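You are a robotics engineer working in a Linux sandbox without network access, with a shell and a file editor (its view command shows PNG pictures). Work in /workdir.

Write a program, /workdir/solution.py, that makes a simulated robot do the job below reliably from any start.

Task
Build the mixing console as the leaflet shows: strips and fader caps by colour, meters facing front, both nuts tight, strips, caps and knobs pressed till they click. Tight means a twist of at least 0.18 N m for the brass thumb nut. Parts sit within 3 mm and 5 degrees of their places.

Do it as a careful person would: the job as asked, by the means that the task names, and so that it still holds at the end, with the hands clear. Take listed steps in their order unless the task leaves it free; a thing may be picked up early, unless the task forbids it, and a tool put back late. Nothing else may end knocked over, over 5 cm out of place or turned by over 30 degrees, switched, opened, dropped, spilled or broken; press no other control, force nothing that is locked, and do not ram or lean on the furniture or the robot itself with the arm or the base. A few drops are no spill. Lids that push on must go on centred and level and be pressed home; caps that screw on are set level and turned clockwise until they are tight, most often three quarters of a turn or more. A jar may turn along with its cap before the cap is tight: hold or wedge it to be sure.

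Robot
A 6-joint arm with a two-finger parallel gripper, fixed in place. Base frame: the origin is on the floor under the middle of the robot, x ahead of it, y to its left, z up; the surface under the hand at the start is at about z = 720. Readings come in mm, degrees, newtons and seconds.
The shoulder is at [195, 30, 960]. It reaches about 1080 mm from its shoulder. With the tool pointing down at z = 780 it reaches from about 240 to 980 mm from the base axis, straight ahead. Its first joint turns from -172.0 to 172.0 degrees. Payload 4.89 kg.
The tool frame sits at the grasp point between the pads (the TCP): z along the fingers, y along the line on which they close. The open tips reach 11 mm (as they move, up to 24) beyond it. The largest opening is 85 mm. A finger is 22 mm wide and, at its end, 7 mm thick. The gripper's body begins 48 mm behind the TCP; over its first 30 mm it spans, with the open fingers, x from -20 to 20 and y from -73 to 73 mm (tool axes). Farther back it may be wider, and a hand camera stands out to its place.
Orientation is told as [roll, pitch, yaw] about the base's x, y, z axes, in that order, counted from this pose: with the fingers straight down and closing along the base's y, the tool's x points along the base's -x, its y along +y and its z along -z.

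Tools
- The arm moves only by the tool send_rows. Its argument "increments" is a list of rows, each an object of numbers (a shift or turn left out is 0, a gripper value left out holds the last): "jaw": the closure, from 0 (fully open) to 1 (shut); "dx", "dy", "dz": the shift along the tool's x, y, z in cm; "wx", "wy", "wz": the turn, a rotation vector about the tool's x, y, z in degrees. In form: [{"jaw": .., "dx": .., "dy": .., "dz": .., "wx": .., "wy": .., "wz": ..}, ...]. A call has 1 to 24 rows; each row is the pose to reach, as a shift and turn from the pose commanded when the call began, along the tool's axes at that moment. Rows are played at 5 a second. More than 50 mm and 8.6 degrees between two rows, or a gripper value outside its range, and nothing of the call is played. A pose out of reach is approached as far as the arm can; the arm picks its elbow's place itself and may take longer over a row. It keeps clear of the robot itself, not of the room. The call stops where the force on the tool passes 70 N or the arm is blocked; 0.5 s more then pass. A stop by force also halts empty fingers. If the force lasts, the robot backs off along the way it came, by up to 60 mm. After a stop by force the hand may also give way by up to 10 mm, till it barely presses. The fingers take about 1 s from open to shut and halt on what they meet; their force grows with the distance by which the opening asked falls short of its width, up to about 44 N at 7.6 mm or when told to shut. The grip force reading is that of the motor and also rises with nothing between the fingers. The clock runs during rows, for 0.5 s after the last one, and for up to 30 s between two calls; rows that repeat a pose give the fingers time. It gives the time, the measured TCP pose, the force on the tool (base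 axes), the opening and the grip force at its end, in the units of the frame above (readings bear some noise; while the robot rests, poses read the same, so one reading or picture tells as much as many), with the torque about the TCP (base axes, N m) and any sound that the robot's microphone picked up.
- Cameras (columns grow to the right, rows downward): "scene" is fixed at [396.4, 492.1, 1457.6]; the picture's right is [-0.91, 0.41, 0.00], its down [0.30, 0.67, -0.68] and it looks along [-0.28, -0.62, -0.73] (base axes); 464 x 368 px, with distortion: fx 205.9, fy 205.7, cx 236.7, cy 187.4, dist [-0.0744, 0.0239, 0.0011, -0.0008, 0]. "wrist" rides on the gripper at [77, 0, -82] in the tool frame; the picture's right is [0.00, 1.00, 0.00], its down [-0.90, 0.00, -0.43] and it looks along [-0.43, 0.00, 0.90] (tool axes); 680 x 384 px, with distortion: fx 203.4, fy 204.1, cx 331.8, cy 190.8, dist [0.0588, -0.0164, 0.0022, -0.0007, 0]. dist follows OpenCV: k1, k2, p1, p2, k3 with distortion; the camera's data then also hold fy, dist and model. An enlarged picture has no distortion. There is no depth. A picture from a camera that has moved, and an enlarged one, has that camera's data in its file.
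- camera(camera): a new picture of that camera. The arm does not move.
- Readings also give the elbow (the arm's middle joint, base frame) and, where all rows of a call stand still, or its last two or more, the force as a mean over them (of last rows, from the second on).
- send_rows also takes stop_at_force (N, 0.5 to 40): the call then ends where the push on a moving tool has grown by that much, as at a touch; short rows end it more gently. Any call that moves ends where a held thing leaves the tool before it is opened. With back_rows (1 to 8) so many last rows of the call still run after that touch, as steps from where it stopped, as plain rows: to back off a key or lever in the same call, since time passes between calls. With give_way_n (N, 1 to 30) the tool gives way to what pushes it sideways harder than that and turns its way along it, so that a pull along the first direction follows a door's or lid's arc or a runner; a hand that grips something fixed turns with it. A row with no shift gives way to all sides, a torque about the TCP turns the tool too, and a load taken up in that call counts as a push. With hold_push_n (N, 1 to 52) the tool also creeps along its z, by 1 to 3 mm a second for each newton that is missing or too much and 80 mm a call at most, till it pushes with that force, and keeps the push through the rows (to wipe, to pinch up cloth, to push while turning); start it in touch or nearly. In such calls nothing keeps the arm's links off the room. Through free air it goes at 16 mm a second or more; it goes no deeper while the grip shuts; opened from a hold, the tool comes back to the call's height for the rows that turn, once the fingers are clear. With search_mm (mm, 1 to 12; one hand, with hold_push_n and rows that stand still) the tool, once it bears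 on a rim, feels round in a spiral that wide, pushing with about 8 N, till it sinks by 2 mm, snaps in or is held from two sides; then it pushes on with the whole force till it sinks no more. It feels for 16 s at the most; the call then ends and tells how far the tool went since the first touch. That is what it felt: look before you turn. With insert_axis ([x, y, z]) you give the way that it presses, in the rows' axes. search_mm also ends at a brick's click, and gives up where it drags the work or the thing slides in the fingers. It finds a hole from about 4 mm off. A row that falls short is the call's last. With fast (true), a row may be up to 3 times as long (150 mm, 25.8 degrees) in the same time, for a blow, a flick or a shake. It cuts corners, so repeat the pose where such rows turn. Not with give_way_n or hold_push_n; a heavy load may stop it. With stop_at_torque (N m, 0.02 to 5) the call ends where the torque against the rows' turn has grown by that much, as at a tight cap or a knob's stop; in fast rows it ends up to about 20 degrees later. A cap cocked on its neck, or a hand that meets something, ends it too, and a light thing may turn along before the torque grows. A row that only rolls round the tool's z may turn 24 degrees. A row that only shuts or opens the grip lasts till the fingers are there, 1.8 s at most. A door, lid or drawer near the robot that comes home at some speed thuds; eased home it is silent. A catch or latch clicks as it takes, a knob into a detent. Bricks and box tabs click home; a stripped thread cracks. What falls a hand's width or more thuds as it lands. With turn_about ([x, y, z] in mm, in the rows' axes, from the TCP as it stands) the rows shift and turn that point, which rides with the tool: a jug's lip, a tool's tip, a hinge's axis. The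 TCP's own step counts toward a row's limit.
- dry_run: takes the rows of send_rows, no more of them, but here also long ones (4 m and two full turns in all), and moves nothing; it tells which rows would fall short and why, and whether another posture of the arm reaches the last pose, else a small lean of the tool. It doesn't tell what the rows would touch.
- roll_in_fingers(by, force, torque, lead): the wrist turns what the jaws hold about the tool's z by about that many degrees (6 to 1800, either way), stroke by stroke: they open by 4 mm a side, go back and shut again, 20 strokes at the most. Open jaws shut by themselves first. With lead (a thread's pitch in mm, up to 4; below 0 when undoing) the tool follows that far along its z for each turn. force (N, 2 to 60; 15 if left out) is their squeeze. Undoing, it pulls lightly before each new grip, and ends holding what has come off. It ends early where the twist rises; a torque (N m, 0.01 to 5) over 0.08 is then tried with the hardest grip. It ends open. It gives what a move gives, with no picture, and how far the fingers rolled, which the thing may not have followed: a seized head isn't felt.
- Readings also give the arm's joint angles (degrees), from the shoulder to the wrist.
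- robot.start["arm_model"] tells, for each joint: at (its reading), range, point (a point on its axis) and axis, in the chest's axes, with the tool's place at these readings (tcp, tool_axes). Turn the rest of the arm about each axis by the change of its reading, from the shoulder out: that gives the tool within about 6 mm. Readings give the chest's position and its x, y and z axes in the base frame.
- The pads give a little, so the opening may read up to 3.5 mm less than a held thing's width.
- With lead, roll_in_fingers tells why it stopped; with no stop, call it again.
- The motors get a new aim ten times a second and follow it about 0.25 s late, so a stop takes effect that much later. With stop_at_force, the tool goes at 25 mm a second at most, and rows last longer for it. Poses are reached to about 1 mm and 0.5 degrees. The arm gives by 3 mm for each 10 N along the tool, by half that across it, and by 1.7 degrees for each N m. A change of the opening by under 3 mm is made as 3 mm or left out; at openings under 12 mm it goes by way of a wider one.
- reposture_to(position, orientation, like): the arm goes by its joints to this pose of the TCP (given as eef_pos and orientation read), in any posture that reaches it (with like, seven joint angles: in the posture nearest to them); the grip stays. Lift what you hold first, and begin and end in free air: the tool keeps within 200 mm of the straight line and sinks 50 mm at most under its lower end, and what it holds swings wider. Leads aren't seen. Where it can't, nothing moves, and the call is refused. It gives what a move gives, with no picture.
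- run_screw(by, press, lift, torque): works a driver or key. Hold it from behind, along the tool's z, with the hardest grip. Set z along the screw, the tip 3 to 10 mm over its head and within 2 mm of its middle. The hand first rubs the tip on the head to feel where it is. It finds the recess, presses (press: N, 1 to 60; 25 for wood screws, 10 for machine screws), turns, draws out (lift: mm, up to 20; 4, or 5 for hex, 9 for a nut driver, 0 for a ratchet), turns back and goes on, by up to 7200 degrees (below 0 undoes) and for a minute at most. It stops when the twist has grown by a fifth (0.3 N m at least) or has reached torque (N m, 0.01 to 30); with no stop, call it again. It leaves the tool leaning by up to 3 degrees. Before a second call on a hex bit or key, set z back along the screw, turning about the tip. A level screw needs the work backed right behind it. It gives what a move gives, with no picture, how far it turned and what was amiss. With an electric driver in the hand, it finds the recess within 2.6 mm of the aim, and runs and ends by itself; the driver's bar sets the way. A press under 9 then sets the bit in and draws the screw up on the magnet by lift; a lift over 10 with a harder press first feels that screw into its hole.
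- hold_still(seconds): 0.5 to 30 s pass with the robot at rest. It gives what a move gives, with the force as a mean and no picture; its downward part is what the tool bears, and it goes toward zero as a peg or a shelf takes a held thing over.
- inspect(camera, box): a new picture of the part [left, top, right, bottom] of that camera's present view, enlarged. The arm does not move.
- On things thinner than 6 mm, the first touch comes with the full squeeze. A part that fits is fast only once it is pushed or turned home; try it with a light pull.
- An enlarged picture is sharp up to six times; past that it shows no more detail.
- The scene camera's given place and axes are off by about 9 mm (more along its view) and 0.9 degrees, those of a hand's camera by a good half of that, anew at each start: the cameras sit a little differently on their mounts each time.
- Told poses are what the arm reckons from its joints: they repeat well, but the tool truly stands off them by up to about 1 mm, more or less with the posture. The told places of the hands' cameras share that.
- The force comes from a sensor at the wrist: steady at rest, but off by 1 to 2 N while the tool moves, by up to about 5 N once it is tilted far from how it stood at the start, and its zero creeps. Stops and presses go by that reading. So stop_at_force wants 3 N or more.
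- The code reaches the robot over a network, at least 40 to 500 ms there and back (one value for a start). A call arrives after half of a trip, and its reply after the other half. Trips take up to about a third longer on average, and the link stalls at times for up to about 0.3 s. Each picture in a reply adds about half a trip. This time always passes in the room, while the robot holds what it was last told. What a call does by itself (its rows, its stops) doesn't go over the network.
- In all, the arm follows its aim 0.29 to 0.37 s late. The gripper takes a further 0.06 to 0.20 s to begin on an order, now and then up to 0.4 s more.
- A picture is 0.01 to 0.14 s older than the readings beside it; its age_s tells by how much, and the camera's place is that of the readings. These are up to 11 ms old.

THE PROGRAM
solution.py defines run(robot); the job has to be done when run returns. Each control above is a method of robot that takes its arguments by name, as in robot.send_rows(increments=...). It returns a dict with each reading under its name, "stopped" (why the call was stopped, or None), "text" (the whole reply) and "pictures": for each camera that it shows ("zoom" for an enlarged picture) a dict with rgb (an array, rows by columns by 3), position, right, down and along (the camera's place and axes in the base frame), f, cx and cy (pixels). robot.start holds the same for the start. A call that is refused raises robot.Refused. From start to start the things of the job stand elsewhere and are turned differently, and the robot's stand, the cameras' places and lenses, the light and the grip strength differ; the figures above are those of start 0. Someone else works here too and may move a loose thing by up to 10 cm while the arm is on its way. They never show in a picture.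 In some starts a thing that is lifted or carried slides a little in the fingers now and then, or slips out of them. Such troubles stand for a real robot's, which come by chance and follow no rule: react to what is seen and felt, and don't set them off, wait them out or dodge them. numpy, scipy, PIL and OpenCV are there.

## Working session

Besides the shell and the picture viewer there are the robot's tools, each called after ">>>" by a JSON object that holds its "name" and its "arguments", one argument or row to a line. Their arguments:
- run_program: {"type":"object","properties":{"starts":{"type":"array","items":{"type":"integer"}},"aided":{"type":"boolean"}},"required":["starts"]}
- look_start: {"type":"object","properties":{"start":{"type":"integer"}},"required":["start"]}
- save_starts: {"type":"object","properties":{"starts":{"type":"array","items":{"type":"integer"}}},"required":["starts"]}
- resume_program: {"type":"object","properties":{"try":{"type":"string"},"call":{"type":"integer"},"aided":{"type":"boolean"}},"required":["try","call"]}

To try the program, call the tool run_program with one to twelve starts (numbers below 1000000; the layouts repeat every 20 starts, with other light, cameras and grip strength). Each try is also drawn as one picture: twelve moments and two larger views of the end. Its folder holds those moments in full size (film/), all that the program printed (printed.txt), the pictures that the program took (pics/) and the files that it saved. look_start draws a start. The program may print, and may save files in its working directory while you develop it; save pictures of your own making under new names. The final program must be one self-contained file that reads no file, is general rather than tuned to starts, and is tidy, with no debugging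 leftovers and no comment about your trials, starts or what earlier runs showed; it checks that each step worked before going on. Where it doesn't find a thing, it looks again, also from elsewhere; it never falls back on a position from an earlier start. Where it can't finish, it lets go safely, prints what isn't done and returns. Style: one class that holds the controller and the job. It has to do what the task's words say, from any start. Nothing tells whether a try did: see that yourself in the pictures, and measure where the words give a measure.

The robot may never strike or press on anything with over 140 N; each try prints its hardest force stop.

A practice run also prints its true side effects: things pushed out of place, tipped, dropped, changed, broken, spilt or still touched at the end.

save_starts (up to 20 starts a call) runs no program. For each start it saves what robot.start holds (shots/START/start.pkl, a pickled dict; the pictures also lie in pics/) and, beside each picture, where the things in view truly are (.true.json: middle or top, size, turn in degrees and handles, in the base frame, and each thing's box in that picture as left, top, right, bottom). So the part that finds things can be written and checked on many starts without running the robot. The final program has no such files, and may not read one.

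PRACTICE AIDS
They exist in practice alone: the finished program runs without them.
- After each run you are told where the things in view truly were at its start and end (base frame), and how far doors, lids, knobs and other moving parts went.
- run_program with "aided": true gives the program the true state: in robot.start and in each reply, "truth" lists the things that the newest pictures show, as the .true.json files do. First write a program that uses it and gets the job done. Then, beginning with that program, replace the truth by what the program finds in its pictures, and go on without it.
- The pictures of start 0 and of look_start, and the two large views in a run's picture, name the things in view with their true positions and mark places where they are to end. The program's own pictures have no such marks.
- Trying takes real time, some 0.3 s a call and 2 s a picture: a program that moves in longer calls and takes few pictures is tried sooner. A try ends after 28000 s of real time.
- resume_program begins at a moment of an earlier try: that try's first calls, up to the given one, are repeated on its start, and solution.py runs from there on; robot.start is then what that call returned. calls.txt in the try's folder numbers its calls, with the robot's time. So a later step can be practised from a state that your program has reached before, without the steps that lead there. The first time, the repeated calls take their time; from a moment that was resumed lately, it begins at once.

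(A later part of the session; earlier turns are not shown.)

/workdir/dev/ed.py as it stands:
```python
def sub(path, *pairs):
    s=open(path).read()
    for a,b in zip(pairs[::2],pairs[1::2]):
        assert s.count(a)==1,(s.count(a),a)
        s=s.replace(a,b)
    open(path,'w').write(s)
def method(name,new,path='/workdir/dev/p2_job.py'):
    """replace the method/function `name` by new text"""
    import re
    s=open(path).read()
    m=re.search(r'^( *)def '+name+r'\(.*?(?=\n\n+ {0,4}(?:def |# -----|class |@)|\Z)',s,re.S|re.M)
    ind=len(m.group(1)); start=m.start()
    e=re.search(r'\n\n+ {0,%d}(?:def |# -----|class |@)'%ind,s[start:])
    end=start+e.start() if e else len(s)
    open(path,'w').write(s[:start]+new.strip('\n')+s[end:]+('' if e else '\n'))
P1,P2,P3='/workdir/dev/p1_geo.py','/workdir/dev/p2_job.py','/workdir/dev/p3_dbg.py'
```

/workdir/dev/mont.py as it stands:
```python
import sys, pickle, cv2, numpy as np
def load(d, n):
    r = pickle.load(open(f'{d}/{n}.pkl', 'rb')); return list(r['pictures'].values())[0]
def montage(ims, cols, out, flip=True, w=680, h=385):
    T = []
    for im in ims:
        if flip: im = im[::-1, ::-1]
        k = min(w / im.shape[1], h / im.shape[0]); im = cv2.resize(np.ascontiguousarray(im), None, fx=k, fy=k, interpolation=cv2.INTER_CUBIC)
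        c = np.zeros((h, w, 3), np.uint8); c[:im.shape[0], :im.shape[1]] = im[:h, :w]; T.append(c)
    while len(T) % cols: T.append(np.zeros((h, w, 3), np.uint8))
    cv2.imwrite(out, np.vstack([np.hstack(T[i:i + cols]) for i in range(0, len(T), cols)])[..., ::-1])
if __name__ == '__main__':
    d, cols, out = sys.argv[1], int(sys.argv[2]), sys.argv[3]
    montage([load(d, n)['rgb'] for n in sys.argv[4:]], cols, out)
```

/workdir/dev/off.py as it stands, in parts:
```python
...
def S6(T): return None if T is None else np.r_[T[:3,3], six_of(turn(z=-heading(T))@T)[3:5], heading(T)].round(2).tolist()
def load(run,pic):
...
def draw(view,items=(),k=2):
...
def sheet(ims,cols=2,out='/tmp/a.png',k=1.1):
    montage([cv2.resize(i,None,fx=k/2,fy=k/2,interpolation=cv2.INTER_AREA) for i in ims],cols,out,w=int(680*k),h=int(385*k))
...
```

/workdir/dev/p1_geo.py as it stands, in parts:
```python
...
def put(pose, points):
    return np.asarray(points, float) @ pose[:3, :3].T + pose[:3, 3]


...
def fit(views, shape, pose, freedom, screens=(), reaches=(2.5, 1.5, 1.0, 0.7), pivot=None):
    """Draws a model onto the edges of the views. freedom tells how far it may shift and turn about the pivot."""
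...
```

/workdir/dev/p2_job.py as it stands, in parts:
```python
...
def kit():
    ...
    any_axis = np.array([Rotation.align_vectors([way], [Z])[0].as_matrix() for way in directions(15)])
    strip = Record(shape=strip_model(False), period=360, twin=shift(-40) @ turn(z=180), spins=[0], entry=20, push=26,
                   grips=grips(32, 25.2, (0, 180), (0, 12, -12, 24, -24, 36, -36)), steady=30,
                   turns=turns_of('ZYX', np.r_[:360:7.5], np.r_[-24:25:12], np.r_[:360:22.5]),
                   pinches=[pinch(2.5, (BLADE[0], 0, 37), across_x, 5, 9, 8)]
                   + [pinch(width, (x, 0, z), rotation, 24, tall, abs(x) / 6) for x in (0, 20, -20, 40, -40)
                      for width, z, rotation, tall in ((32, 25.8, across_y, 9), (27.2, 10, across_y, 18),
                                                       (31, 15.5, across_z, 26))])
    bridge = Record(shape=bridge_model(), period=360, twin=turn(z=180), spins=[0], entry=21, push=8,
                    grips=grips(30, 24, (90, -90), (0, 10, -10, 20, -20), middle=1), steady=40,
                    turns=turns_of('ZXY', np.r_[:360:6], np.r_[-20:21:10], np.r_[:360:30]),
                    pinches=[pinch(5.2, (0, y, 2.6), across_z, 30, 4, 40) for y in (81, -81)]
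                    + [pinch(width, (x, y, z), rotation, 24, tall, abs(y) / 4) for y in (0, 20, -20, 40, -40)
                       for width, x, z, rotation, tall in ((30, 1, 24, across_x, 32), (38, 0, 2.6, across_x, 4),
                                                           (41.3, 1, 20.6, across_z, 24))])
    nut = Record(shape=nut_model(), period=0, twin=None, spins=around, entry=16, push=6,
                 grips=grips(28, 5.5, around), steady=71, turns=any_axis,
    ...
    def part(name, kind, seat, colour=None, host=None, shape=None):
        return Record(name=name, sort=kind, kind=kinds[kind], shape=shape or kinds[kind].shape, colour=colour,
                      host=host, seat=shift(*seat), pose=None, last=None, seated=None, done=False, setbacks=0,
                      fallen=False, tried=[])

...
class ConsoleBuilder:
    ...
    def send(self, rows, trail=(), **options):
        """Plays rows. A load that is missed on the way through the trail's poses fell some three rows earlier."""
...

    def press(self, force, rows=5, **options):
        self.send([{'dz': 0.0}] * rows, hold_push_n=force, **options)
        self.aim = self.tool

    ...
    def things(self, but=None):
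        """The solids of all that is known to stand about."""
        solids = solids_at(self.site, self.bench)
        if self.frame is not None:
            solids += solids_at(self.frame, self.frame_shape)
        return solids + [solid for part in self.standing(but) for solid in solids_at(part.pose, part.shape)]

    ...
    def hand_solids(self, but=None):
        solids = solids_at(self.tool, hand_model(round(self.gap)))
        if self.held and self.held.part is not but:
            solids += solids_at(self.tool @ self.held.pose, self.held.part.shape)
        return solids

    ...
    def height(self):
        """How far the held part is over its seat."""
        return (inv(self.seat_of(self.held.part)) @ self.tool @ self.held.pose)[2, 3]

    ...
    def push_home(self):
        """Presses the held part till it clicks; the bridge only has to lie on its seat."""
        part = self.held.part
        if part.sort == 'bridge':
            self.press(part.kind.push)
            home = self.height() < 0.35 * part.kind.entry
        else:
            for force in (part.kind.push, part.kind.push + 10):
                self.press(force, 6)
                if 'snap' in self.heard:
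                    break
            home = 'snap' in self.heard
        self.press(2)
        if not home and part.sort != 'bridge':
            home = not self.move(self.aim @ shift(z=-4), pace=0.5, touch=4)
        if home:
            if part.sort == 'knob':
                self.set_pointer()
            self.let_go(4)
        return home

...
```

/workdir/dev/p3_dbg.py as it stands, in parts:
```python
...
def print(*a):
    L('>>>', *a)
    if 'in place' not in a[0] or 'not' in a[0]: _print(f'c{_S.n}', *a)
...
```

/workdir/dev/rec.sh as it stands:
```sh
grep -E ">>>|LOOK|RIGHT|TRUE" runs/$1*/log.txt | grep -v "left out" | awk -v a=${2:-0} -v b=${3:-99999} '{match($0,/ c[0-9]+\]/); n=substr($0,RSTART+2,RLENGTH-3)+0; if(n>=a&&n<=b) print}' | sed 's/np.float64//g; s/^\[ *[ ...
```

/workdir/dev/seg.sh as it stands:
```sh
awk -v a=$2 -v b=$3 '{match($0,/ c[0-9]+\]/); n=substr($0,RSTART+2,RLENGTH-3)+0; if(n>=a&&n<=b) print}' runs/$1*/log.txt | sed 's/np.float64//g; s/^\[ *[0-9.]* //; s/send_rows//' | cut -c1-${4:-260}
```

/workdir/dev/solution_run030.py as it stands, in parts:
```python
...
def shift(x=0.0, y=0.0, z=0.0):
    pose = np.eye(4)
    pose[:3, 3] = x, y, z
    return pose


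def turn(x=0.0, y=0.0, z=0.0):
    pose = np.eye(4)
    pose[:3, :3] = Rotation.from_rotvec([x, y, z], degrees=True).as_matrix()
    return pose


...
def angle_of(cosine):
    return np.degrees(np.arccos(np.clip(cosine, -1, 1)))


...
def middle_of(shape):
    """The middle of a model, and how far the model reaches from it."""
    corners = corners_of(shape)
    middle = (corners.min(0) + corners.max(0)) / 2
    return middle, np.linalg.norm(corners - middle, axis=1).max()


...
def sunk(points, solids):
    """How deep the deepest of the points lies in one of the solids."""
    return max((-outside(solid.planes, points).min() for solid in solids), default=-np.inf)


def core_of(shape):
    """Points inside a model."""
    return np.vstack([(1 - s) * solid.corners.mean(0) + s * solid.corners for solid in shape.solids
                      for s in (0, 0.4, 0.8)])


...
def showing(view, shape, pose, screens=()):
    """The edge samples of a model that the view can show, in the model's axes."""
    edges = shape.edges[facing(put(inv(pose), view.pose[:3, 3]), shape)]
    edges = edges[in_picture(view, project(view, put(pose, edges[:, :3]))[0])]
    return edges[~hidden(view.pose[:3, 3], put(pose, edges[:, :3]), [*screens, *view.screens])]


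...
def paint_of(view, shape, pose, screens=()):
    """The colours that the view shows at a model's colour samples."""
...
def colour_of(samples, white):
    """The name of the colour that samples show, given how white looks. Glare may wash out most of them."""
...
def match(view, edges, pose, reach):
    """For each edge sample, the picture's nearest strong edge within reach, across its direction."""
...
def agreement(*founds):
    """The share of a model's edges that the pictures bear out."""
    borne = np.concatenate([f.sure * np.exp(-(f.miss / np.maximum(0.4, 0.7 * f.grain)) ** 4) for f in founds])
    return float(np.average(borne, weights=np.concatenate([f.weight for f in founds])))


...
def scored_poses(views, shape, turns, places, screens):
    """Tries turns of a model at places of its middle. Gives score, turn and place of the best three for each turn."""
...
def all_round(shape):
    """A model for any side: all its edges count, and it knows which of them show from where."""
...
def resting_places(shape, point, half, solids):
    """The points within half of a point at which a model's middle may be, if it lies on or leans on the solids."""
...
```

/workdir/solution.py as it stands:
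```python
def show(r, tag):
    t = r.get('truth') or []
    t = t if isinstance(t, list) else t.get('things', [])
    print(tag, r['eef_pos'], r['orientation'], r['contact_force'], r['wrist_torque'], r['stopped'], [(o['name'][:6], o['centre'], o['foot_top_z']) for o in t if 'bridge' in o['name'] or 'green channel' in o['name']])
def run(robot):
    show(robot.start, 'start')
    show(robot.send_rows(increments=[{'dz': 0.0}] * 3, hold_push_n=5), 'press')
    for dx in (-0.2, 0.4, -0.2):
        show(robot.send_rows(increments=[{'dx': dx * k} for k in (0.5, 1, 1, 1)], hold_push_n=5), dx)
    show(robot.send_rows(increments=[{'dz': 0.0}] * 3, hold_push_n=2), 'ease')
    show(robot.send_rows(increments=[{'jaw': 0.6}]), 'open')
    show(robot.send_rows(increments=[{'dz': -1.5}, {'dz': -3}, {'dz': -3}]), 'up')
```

```bash
cd /workdir; python3 - <<'EOF'
import sys; sys.path.insert(0,'/workdir/dev')
from ed import *
sub(P2,'''    def press(self, force, rows=5, **options):
        self.send([{'dz': 0.0}] * rows, hold_push_n=force, **options)
''','''    def press(self, force, shifts=(0,) * 5, **options):
        """Pushes along the fingers, through rows with these sideways shifts."""
        self.send([{'dx': x / 10} for x in shifts], hold_push_n=force, **options)
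''',
'''        """Presses the held part till it clicks; the bridge only has to lie on its seat."""''',
'''        """Presses the held part till it clicks. The bridge is eased to and fro, to drop between the frame's cheeks."""''',
'''            self.press(part.kind.push)
            home = self.height() < 0.35''','''            self.press(part.kind.push, (0, 0, 0, -1, -2.2, -2.2, -2.2, 0, 2.2, 2.2, 2.2, 0, 0))
            home = self.height() < 0.35''',
'self.press(force, 6)','self.press(force, (0,) * 6)',
'entry=21, push=8','entry=21, push=6')
EOF
bash dev/rec.sh 037_start115 95 250 190 | head -30; bash dev/rec.sh 037_start115 560 612 190; bash dev/rec.sh 037_start115 985 1070 190
```

```text
c100] TRUE white main strip [587.0, 65.0, 782.0] yaw 0.0 tilt 0 [761.0, 803.0]
c101] TRUE white main strip [574.0, -297.0, 835.0] yaw 0.0 tilt 0 [814.0, 856.0]
c102] TRUE white main strip [570.0, -262.0, 798.0] yaw 2.0 tilt 83 [780.0, 816.0]
c104] >>> white strip: TEST DROP
c118] LOOK white strip [ 565. -306.  794.] 70 [(0.35, (-0.06), [572.06, -365.55, 828.71, -165.84, 0.84, -179.52], 166), (0.35, (-0.06), [572.06, -365.55, 828.71, -165.84, 0.84, -179.52], 166
c128] LOOK white strip [ 590. -270.  774.] 70 [(0.32, (-0.12), [560.54, -270.63, 827.09, 152.29, -2.53, 1.99], 152), (0.26, (-0.18), [566.43, -269.95, 841.87, 11.8, 173.7, -170.24], 174)]
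c138] LOOK white strip [ 590. -370.  794.] 70 [(0.27, (-0.18), [559.72, -375.68, 829.12, 114.06, -137.19, 99.84], 178), (0.22, (-0.26), [588.88, -377.31, 828.47, 163.18, -10.9, 8.26], 164)]
c148] LOOK white strip [ 490. -270.  794.] 70 [(0.3, (-0.15), [561.33, -289.24, 810.47, 112.51, 7.2, 176.02], 113), (0.28, (-0.17), [563.01, -230.86, 826.86, -161.48, 4.68, -177.22], 162)]
c158] LOOK white strip [ 490. -370.  794.] 70 [(0.25, (-0.36), [551.28, -320.2, 813.45, -62.18, -13.07, -8.23], 64), (0.18, (-0.56), [565.89, -361.52, 787.77, -60.87, -29.49, 150.87], 68)]
c168] LOOK white strip [ 690. -270.  760.] 70 [(0.31, (-0.11), [753.36, -216.84, 774.19, 96.08, -143.39, -156.62], 173), (0.26, (-0.18), [753.7, -319.44, 790.52, 11.53, -161.83, 79.17], 162)
c178] LOOK white strip [ 590. -170.  794.] 70 [(0.24, (-2.17), [567.46, -211.63, 831.9, -26.08, 167.3, -9.92], 169), (0.22, (-2.37), [574.64, -228.48, 821.4, 84.74, 39.65, 155.29], 94)]
c188] LOOK white strip [ 690. -370.  760.] 70 [(0.3, (-0.12), [752.9, -316.04, 776.9, 168.67, -50.8, 123.6], 176), (0.3, (-0.13), [752.24, -392.29, 780.0, -160.97, -70.88, -137.97], 176)]
c198] LOOK white strip [ 490. -170.  794.] 70 [(0.23, (-0.21), [529.66, -210.45, 856.4, -125.49, -107.33, 99.19], 165), (0.26, (-1.2), [584.43, -187.51, 811.19, 114.75, -20.11, -166.6], 116)
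c208] LOOK white strip [ 590. -470.  773.] 70 [(0.2, (-0.22), [605.34, -391.34, 851.98, -105.58, 96.7, -107.12], 143), (0.19, (-0.26), [619.41, -402.66, 852.3, 30.71, 164.29, 19.01], 167)]
c218] LOOK white strip [ 390. -270.  732.] 70 [(0.15, (-0.25), [458.47, -203.56, 823.95, 171.78, -17.8, 102.57], 173), (0.19, (-2.24), [479.45, -326.04, 771.11, 126.59, 1.38, -90.67], 127)]
c228] LOOK white strip [ 490. -470.  760.] 70 [(0.16, (-0.31), [542.64, -427.12, 838.02, 148.49, -27.51, -159.22], 151), (0.09, (-0.43), [473.95, -527.65, 786.77, 161.55, 6.21, 85.27], 162)]
c238] LOOK white strip [ 690. -170.  760.] 70 [(0.31, (-0.08), [758.0, -228.6, 764.38, -161.54, 53.16, -53.67], 170), (0.2, (-0.4), [768.17, -201.96, 764.82, -87.12, -36.05, 70.53], 94)]
c248] LOOK white strip [ 390. -370.  732.] 70 [(0.15, (-2.06), [474.55, -546.47, 783.15, 128.42, -15.98, -81.76], 129), (0.21, (-2.23), [474.82, -350.09, 820.0, 100.59, 0.98, -90.68], 101)]
c561] LOOK white strip [290. 130. 732.] 70 [(0.14, (-0.22), [251.99, 86.09, 748.67, 93.91, -0.51, -88.88], 94), (0.23, (-2.18), [256.32, 128.11, 729.54, 68.03, -0.29, -89.89], 68)]
c561] >>> white strip: it is not to be seen
c568] TRUE green channel strip [587.0, 116.0, 778.0] yaw 0.0 tilt 0 [756.0, 800.0]
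c569] TRUE green channel strip [572.0, -270.0, 842.0] yaw 0.0 tilt 2 [818.0, 866.0]
c569] TRUE white main strip [571.0, -276.0, 802.0] yaw 5.0 tilt 41 [773.0, 832.0]
c570] >>> green strip: something stood in the way
c571] TRUE green channel strip [571.0, -270.0, 877.0] yaw 0.0 tilt 3 [852.0, 902.0]
c571] TRUE white main strip [572.0, -271.0, 798.0] yaw 13.0 tilt 37 [765.0, 832.0]
c572] TRUE green channel strip [577.0, 100.0, 778.0] yaw 0.0 tilt 2 [754.0, 802.0]
c573] TRUE green channel strip [577.0, 100.0, 771.0] yaw 0.0 tilt 2 [747.0, 796.0]
c589] LOOK green strip [578.  99. 760.] 70 [(0.85, (1.6), [569.57, 99.5, 748.57, 0.22, -0.1, 0.02], 0), (0.85, (1.6), [569.57, 99.5, 748.57, 0.22, -0.1, 0.02], 0)]
c600] LOOK green strip [577.  99. 771.] 15 [(0.88, (1.7), [569.62, 99.37, 748.84, 0.18, -0.06, -0.01], 0), (0.88, (1.7), [569.62, 99.37, 748.84, 0.18, -0.06, -0.01], 0)]
c607] TRUE white main strip [574.0, -284.0, 810.0] yaw 11.0 tilt 16 [782.0, 838.0]
c608] >>> green strip: something stood in the way
c609] TRUE white main strip [573.0, -265.0, 793.0] yaw 0.0 tilt 39 [766.0, 819.0]
c988] >>> green strip: something stood in the way
c1006] LOOK white strip [ 565. -306.  794.] 70 [(0.7, (1.02), [566.16, -278.7, 777.66, -39.6, -0.16, 0.03], 40), (0.26, (-2.18), [565.38, -312.79, 854.2, 167.84, -61.79, -140.32], 179)]
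c1016] LOOK white strip [ 573. -265.  794.] 15 [(0.83, (1.51), [566.26, -278.36, 777.44, -38.91, -0.15, -0.11], 39)]
c1016] RIGHT white strip lean 39 w2.5 open+10 cost 51/51 pickslant 39 placeslant 0 lean-> 0 drop -28.0 at [ 420. -233.  720.] tcp [-30.   4.  56.]
c1023] TRUE white main strip [573.0, -265.0, 816.0] yaw 0.0 tilt 39 [790.0, 843.0]
c1024] TRUE white main strip [420.0, -240.0, 753.0] yaw -90.0 tilt 0 [731.0, 774.0]
c1025] TRUE white main strip [420.0, -240.0, 748.0] yaw -90.0 tilt 0 [727.0, 770.0]
c1026] TRUE white main strip [420.0, -240.0, 741.0] yaw -90.0 tilt 0 [720.0, 762.0]
c1041] LOOK white strip [ 420. -240.  732.] 70 [(0.87, (1.59), [420.33, -232.94, 720.47, 0.44, 0.0, -89.82], 0), (0.87, (1.58), [420.33, -232.94, 720.47, 0.43, 0.0, -89.82], 0)]
c1052] LOOK white strip [ 420. -240.  741.] 15 [(0.81, (1.38), [420.09, -233.03, 720.64, 0.0, 0.05, -89.89], 0), (0.81, (1.38), [420.11, -233.02, 720.63, 0.05, 0.05, -89.9], 0)]
c1059] TRUE white main strip [420.0, -240.0, 772.0] yaw -90.0 tilt 0 [751.0, 793.0]
c1060] TRUE white main strip [573.0, -363.0, 823.0] yaw 0.0 tilt 0 [802.0, 844.0]
c1061] TRUE white main strip [573.0, -363.0, 818.0] yaw 0.0 tilt 0 [797.0, 839.0]
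c1063] TRUE white main strip [573.0, -363.0, 807.0] yaw 0.0 tilt 0 [786.0, 828.0]
c1064] TRUE white main strip [573.0, -363.0, 784.0] yaw 0.0 tilt 0 [763.0, 806.0]
c1069] >>> white strip: in place
c1069] >>> stopped: the green strip was tried too often
c1070] >>> not done: green strip, meter bridge, left nut, right nut, red fader cap, yellow fader cap, green fader cap, blue fader cap, white fader cap, knob of the red strip, knob of the yel
```

```bash
cd /workdir; bash dev/seg.sh 037_start115 104 128 120 | grep -n "pic\|see_frame"; cat dev/off.py
```

```text
6:c108]    inspect pic 40 [144, 18, 514, 226]
10:c110]    inspect pic 41 [145, 0, 510, 207]
12:c112]    inspect pic 42 [144, 0, 510, 207]
14:c114]    inspect pic 43 [128, 7, 530, 235]
16:c116]    inspect pic 44 [143, 0, 510, 207]
18:c118]    inspect pic 45 [144, 0, 510, 207]
19:c118] see_frame [580.0, -270.76, 748.27, 0.0, 0.0, -0.13] [0.71]
22:c120]    inspect pic 46 [144, 0, 509, 206]
24:c122]    inspect pic 47 [144, 0, 510, 207]
26:c124]    inspect pic 48 [126, 6, 530, 234]
28:c126]    inspect pic 49 [145, 0, 510, 206]
30:c128]    inspect pic 50 [144, 0, 509, 206]
31:c128] see_frame [580.03, -270.78, 748.24, 0.0, 0.0, -0.13] [0.74]
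import sys, pickle, glob, types
src=open('/workdir/dev/p1_geo.py').read()+open('/workdir/dev/p2_job.py').read()
exec(compile(src,'sol','exec'),globals())
sys.path.insert(0,'/workdir/dev')
from mont import montage
np.set_printoptions(precision=2,suppress=True,linewidth=200)
_start=pickle.load(open('/workdir/shots/0/start.pkl','rb'))
def S6(T): return None if T is None else np.r_[T[:3,3], six_of(turn(z=-heading(T))@T)[3:5], heading(T)].round(2).tolist()
def load(run,pic):
    d=pickle.load(open(glob.glob(f'/workdir/runs/{run}*/v{pic:03d}.pkl')[0],'rb'))
    b=ConsoleBuilder(types.SimpleNamespace(start=_start,Refused=KeyError))
    b.tool=b.aim=d['tool']; b.gap=d['gap']; b.frame=d['frame']; b.floor=d['floor']; b.white=d['white']; b.mount_error=inv(d['told'])@d['pose']
    if b.frame is not None: b.site=b.frame; b.bench,b.keep_out=bench_model(),keep_out_model()
    if d['parts']:
        b.steps=steps_of(['red','yellow','green','blue','white']); b.parts=[p for s in b.steps for p in s]
        for p in b.parts: p.pose,p.seated=d['parts'][p.name]
    b.P={p.name:p for p in b.parts}
    if d['held']:
        p=b.P[d['held'][0]]; g=min(p.kind.grips,key=lambda g:sum(apart(inv(g.pose),d['held'][1])))
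        b.held=Record(part=p,pose=d['held'][1],grip=g,spin=0,slid=False)
    rgb=d['rgb'].astype(np.float32)
    v=Record(rgb=rgb,tone=np.sqrt(rgb+8),told=d['told'],pose=d['pose'],blurred={},screens=(),f=d['f'],dist=None,centre=d['centre'],size=np.array(rgb.shape[1::-1]))
    return b,v
def draw(view,items=(),k=2):
    im=cv2.resize((255*(view.rgb/255)**.7).astype(np.uint8),None,fx=k,fy=k,interpolation=cv2.INTER_CUBIC)
    for shape,pose,screens in items:
        e=showing(view,shape,pose,screens)
        if len(e):
            f=match(view,e,pose,.8); px=project(view,put(pose,e[:,:3]))[0]
            for p,m,s,g in zip(px,f.miss,f.sure,f.grain):
                cv2.circle(im,tuple(int(round(((a+.5)*k-.5)*16)) for a in p),26,(0,255,255) if s>.3 and abs(m)<max(.4,.7*g) else (255,0,255) if s>.3 else (255,128,0),-1,cv2.LINE_AA,4)
    return im
def sheet(ims,cols=2,out='/tmp/a.png',k=1.1):
    montage([cv2.resize(i,None,fx=k/2,fy=k/2,interpolation=cv2.INTER_AREA) for i in ims],cols,out,w=int(680*k),h=int(385*k))
def everything(b,v):
    it=[(p.shape,p.pose,b.screens(p)) for p in b.standing()]
    if b.frame is not None: it.append((b.frame_shape,b.frame,b.hand_solids()+[s for p in b.standing() for s in solids_at(p.pose,p.shape)]))
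    if b.held: it.append((b.held.part.shape,b.tool@b.held.pose,b.screens(b.held.part)))
    return it
if __name__=='__main__':
    raw=sys.argv[1]=='raw'; a=sys.argv[1+raw:]; ims=[]
    for n in a[1:]:
        b,v=load(a[0],int(n)); ims.append(draw(v,() if raw else everything(b,v)))
    sheet(ims,2 if len(ims)<7 else 3,k=1.1 if len(ims)<7 else .8)
```

```bash
cd /workdir; python3 dev/off.py raw 037_start115 41 42 43 44 45 48 2>&1 | tail -3
```

```text
(no output)
```

View /tmp/a.png

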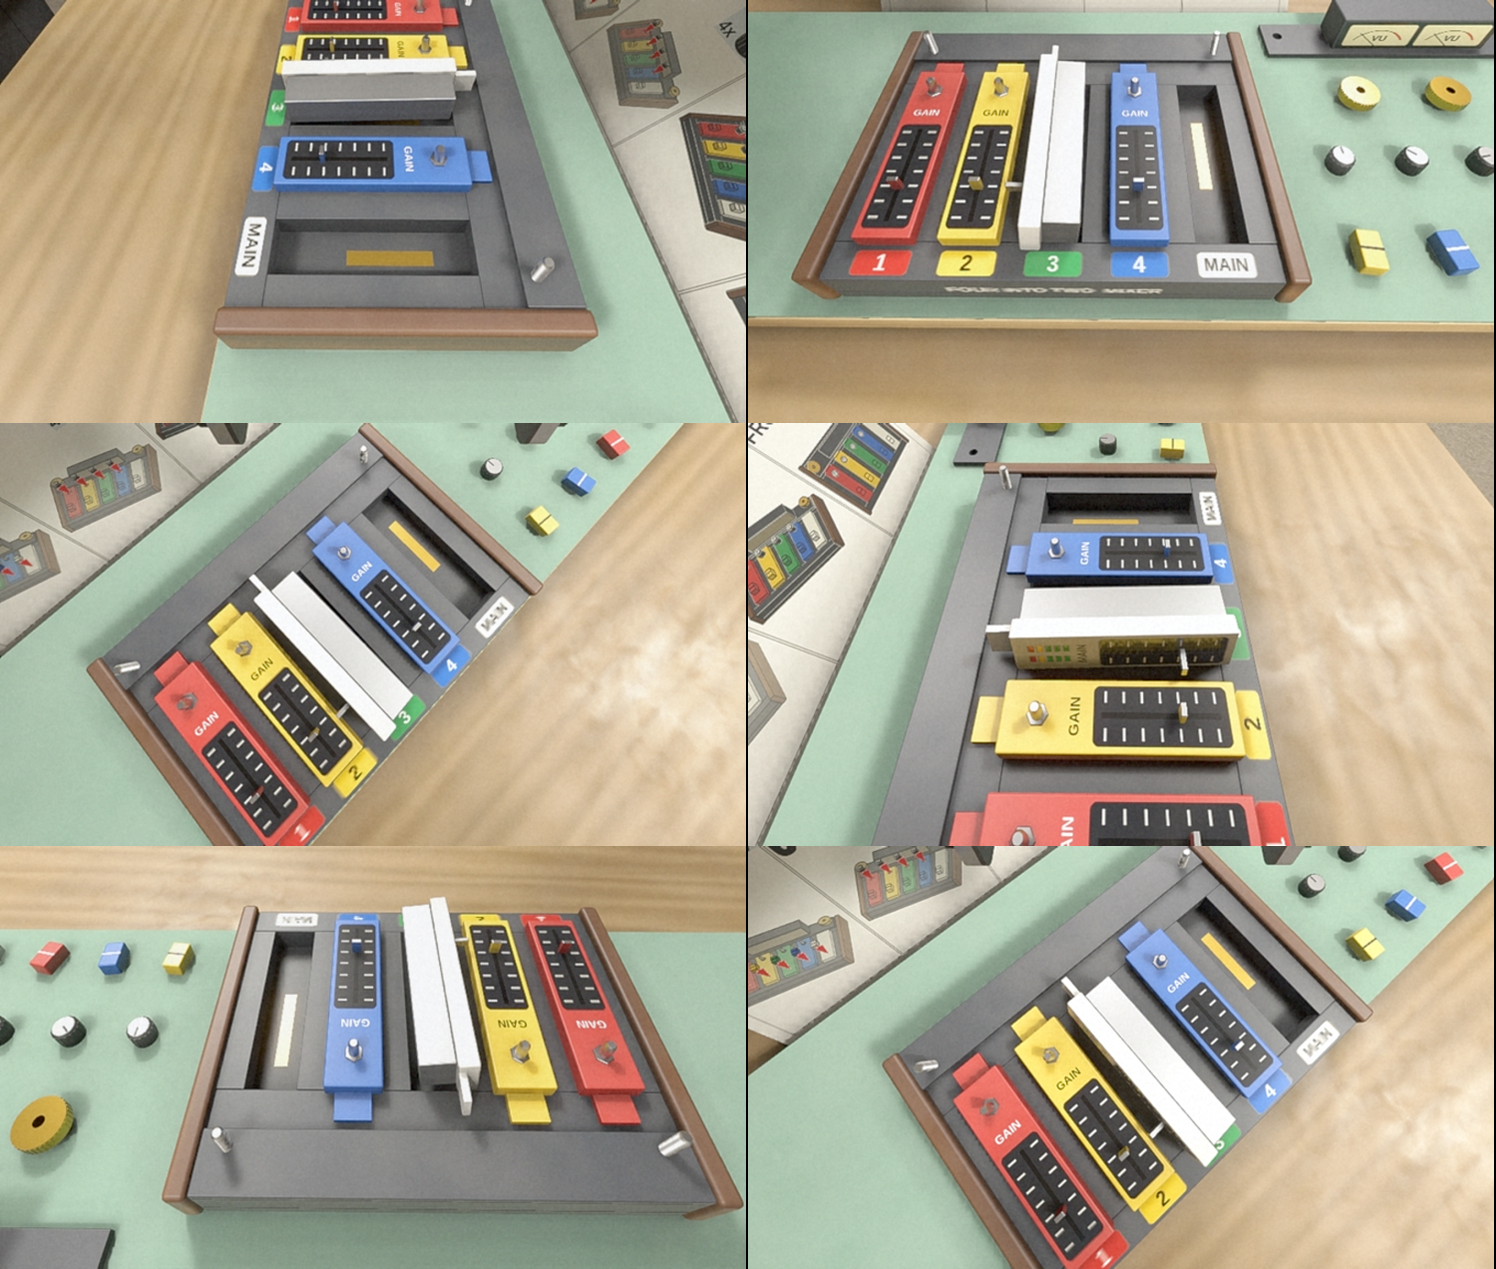

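```bash
cd /workdir; cat dev/data.py | head -40; cat > /tmp/d1.py <<'EOF'
import sys; sys.path.insert(0,'/workdir/dev')
from off import *
def look(run,pics,name):
    views=[]
    for n in pics:
        b,v=load(run,n); v.screens=b.hand_solids(); views.append(v)
    return b,b.P[name],views
if __name__=='__main__':
    b,part,views=look('037_start115',range(41,46),'white strip')
    shape=all_round(part.shape); middle,radius=middle_of(shape); solids=b.things(part)
    g=shift(570,-262,798)@turn(z=2)@turn(x=-83)@shift(*-middle)
    pose,q=fit(views,shape,g,(6,6,6,12,12,12),solids,pivot=shift(*put(g,middle)),reaches=np.geomspace(7,.8,6))
    print(S6(pose),q,put(pose,middle),'sunk',sunk(put(pose,core_of(shape)),solids))
    print([(round(agreement(f),2),round(f.weight.sum(),1)) for f in [match(v,showing(v,shape,pose,solids),pose,.8) for v in views]], shape.edges[:, 16] @ (1 - 0.75 * shape.edges[:, 15]))
    print(colour_of(np.vstack([paint_of(view, shape, pose, solids) for view in views]), b.white), b.white, np.vstack([paint_of(view, shape, pose, solids) for view in views]))
    sheet([draw(v,[(shape,pose,solids)]) for v in views])
    places=resting_places(shape,np.array([565,-306,794.]),70,solids)
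    print(len(places), np.linalg.norm(places-put(pose,middle),axis=1).min())
    slabs = (places[:, 2] - places[:, 2].min()) * radius // 2000
    found = [item for slab in np.unique(slabs) for item in scored_poses(views, shape, part.kind.turns, places[slabs == slab], solids)]
    found.sort(key=lambda i:-i[0])
    for k,(s,r,p) in enumerate(found):
        d=np.linalg.norm(p-put(pose,middle)); a=angle_of(((r*pose[:3,:3]).sum()-1)/2)
        if k<5 or (d<12 and a<20 and k<3000): print(k,round(s,2),p,round(d),round(a))
EOF
time python3 /tmp/d1.py
```

```text
exec(open('/workdir/dev/off.py').read().split("if __name__")[0])
import time
def drop(path):
    d=pickle.load(open(path,'rb'))
    b=ConsoleBuilder(types.SimpleNamespace(start=_start,Refused=KeyError))
    b.frame=b.site=d['frame']; b.floor=d['floor']; b.white=d['white']; b.bench,b.keep_out=bench_model(),keep_out_model()
    b.steps=steps_of(['red','yellow','green','blue','white']); b.parts=[p for s in b.steps for p in s]
    for p in b.parts: p.pose,p.seated=d['parts'][p.name]
    b.P={p.name:p for p in b.parts}; b.tool=shift(0,0,2000)
    views=[]
    for v in d['views']:
        rgb=v['rgb'].astype(np.float32)
        views.append(Record(rgb=rgb,tone=np.sqrt(rgb+8),told=v['told'],pose=v['pose'],blurred={},f=v['f'],dist=None,centre=v['centre'],size=np.array(rgb.shape[1::-1]),screens=v['screens']))
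    part=b.P[d['name']]
    key={'strip':f'{part.colour} ','bridge':'meter','nut':'brass','cap':f'{part.colour} fader','knob':'gain'}[part.sort]
    T=[o for o in d['truth'] if o['name'].startswith(key) and (part.sort!='strip' or 'strip' in o['name'])]
    T.sort(key=lambda o:np.linalg.norm(np.array(o['centre'][:2])-d['point'][:2]))
    return b,part,views,d['point'],T
FILES=sorted(glob.glob('/workdir/runs/*/d[0-9]*.pkl'))
if __name__=='__main__':
    for i,f in enumerate(FILES):
        b,part,views,point,T=drop(f)
        print(i,f[14:],part.name,[(np.round(np.array(o['centre'])-point).tolist(),o['tilt']) for o in T[:1]])
[563.32, -282.85, 795.9, -82.65, -0.16, 1.41] 0.69260141439083 [ 569.81 -261.85  798.6 ] sunk -3.967851228727909
[(0.7, np.float64(66.0)), (0.49, np.float64(57.5)), (0.52, np.float64(46.5)), (0.87, np.float64(158.8)), (0.56, np.float64(63.5))] 220.80000000000024
yellow [251.05 252.04 253.05] [[241.   241.56 242.41]
 [240.43 241.64 242.96]
 [239.08 242.25 243.83]
 [243.15 243.56 247.68]
 [243.3  246.18 248.81]
 [244.62 245.97 248.97]
 [247.09 246.47 249.07]
 [248.34 250.34 250.69]
 [246.77 248.99 250.58]
 [254.41 254.6  254.95]
 [251.42 251.79 253.41]
 [252.86 253.77 254.51]
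 [111.47  89.36  51.53]
 [ 54.9   44.75  19.79]
 [114.75  92.03  51.47]
 [ 60.05  49.25  24.81]
 [116.92  96.11  58.08]
 [ 61.41  47.74  22.3 ]
 [106.13  88.97  61.75]
 [ 90.78  75.91  52.74]
 [ 81.12  67.45  46.54]
 [111.22  91.46  49.12]
 [ 94.55  77.55  45.16]
 [107.56  93.    67.75]
 [ 55.54  47.72  36.94]
 [109.91  91.6   65.58]
 [ 50.26  42.24  31.52]
 [111.7   94.21  63.7 ]
 [ 43.2   37.3   27.23]
 [142.47 135.42 124.15]
 [243.51 244.35 244.6 ]
 [239.45 240.41 242.86]
 [241.88 243.7  247.06]]
19891 1.125484975711921
0 7.63 [ 568.78 -256.1   798.4 ] 6 15
1 7.25 [ 556.49 -256.1   798.4 ] 15 180
2 7.17 [ 559.56 -376.    793.78] 115 174
3 7.08 [ 559.56 -376.    793.78] 115 173
4 7.03 [ 571.86 -376.    793.78] 114 152
5 6.91 [ 571.86 -262.25  798.4 ] 2 8
10 6.76 [ 565.71 -256.1   803.01] 8 19
17 6.65 [ 571.86 -256.1   803.01] 8 20
47 6.22 [ 562.64 -253.03  798.4 ] 11 20
61 6.12 [ 571.86 -262.25  793.78] 5 14
113 5.86 [ 568.78 -253.03  798.4 ] 9 16
131 5.82 [ 571.86 -262.25  803.01] 5 18
189 5.65 [ 568.78 -259.18  789.17] 10 14
556 5.07 [ 568.78 -256.1   798.4 ] 6 9
672 4.93 [ 568.78 -256.1   803.01] 7 15
1184 4.52 [ 571.86 -256.1   803.01] 8 16
1186 4.52 [ 571.86 -259.18  798.4 ] 3 12
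1281 4.46 [ 568.78 -265.32  803.01] 6 16
1481 4.34 [ 571.86 -259.18  798.4 ] 3 17
real	0m13.147s
user	0m24.562s
sys	0m0.101s
```

View /tmp/a.png

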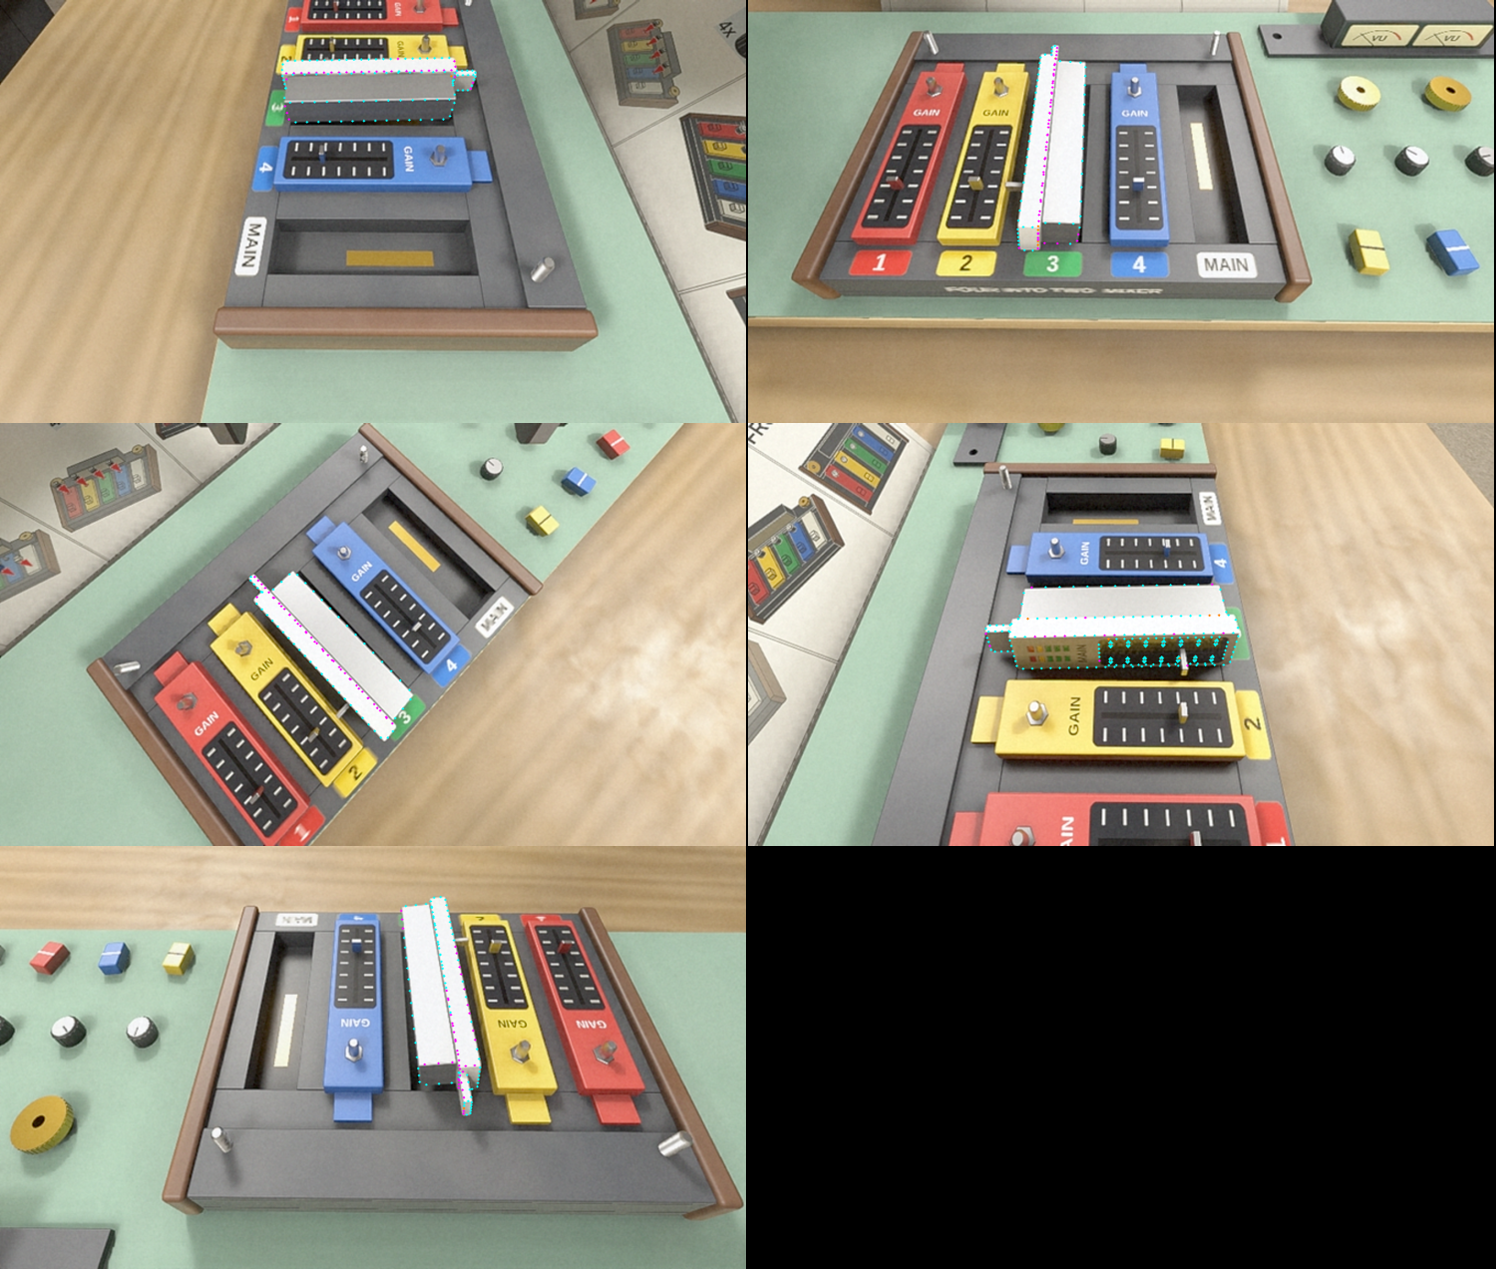

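```bash
cd /workdir; ls dev; wc -l dev/p1_geo.py dev/p2_job.py; cat dev/mk.sh
```

```text
E0.npy
adj.py
aid.py
ba.py
base.py
c0.npy
data.py
e1.py
e10.py
e2.py
e3.py
e4.py
e5.py
e6.py
e7.py
e8.py
e9.py
ed.py
f1.py
fall.sh
k2.py
k4.py
m1.py
m2.py
m3.py
mk.sh
mkd.py
mkdrop.sh
mont.py
off.py
p1_geo.py
p1_v1.py
p1_v2.py
p1_v3.py
p2_job.py
p2_v1.py
p2_v2.py
p2_v3.py
p3_dbg.py
r1.py
rall.sh
rec.sh
seg.sh
show.py
solution_run025.py
solution_run030.py
t1.py
t2.py
t3.py
t4.py
t5.py
t6.py
x_data.py
x_data2.py
x_drop.py
x_drop2.py
x_dry.py
x_only.py
x_probe.py
x_twist.py
  733 dev/p1_geo.py
  912 dev/p2_job.py
 1645 total
#!/bin/bash
cd /workdir; if [ "$1" = final ]; then cat dev/p1_geo.py dev/p2_job.py > solution.py; else cat dev/p1_geo.py dev/p2_job.py dev/p3_dbg.py "$@" > solution.py; fi
python3 -m py_compile solution.py && wc -l solution.py
```

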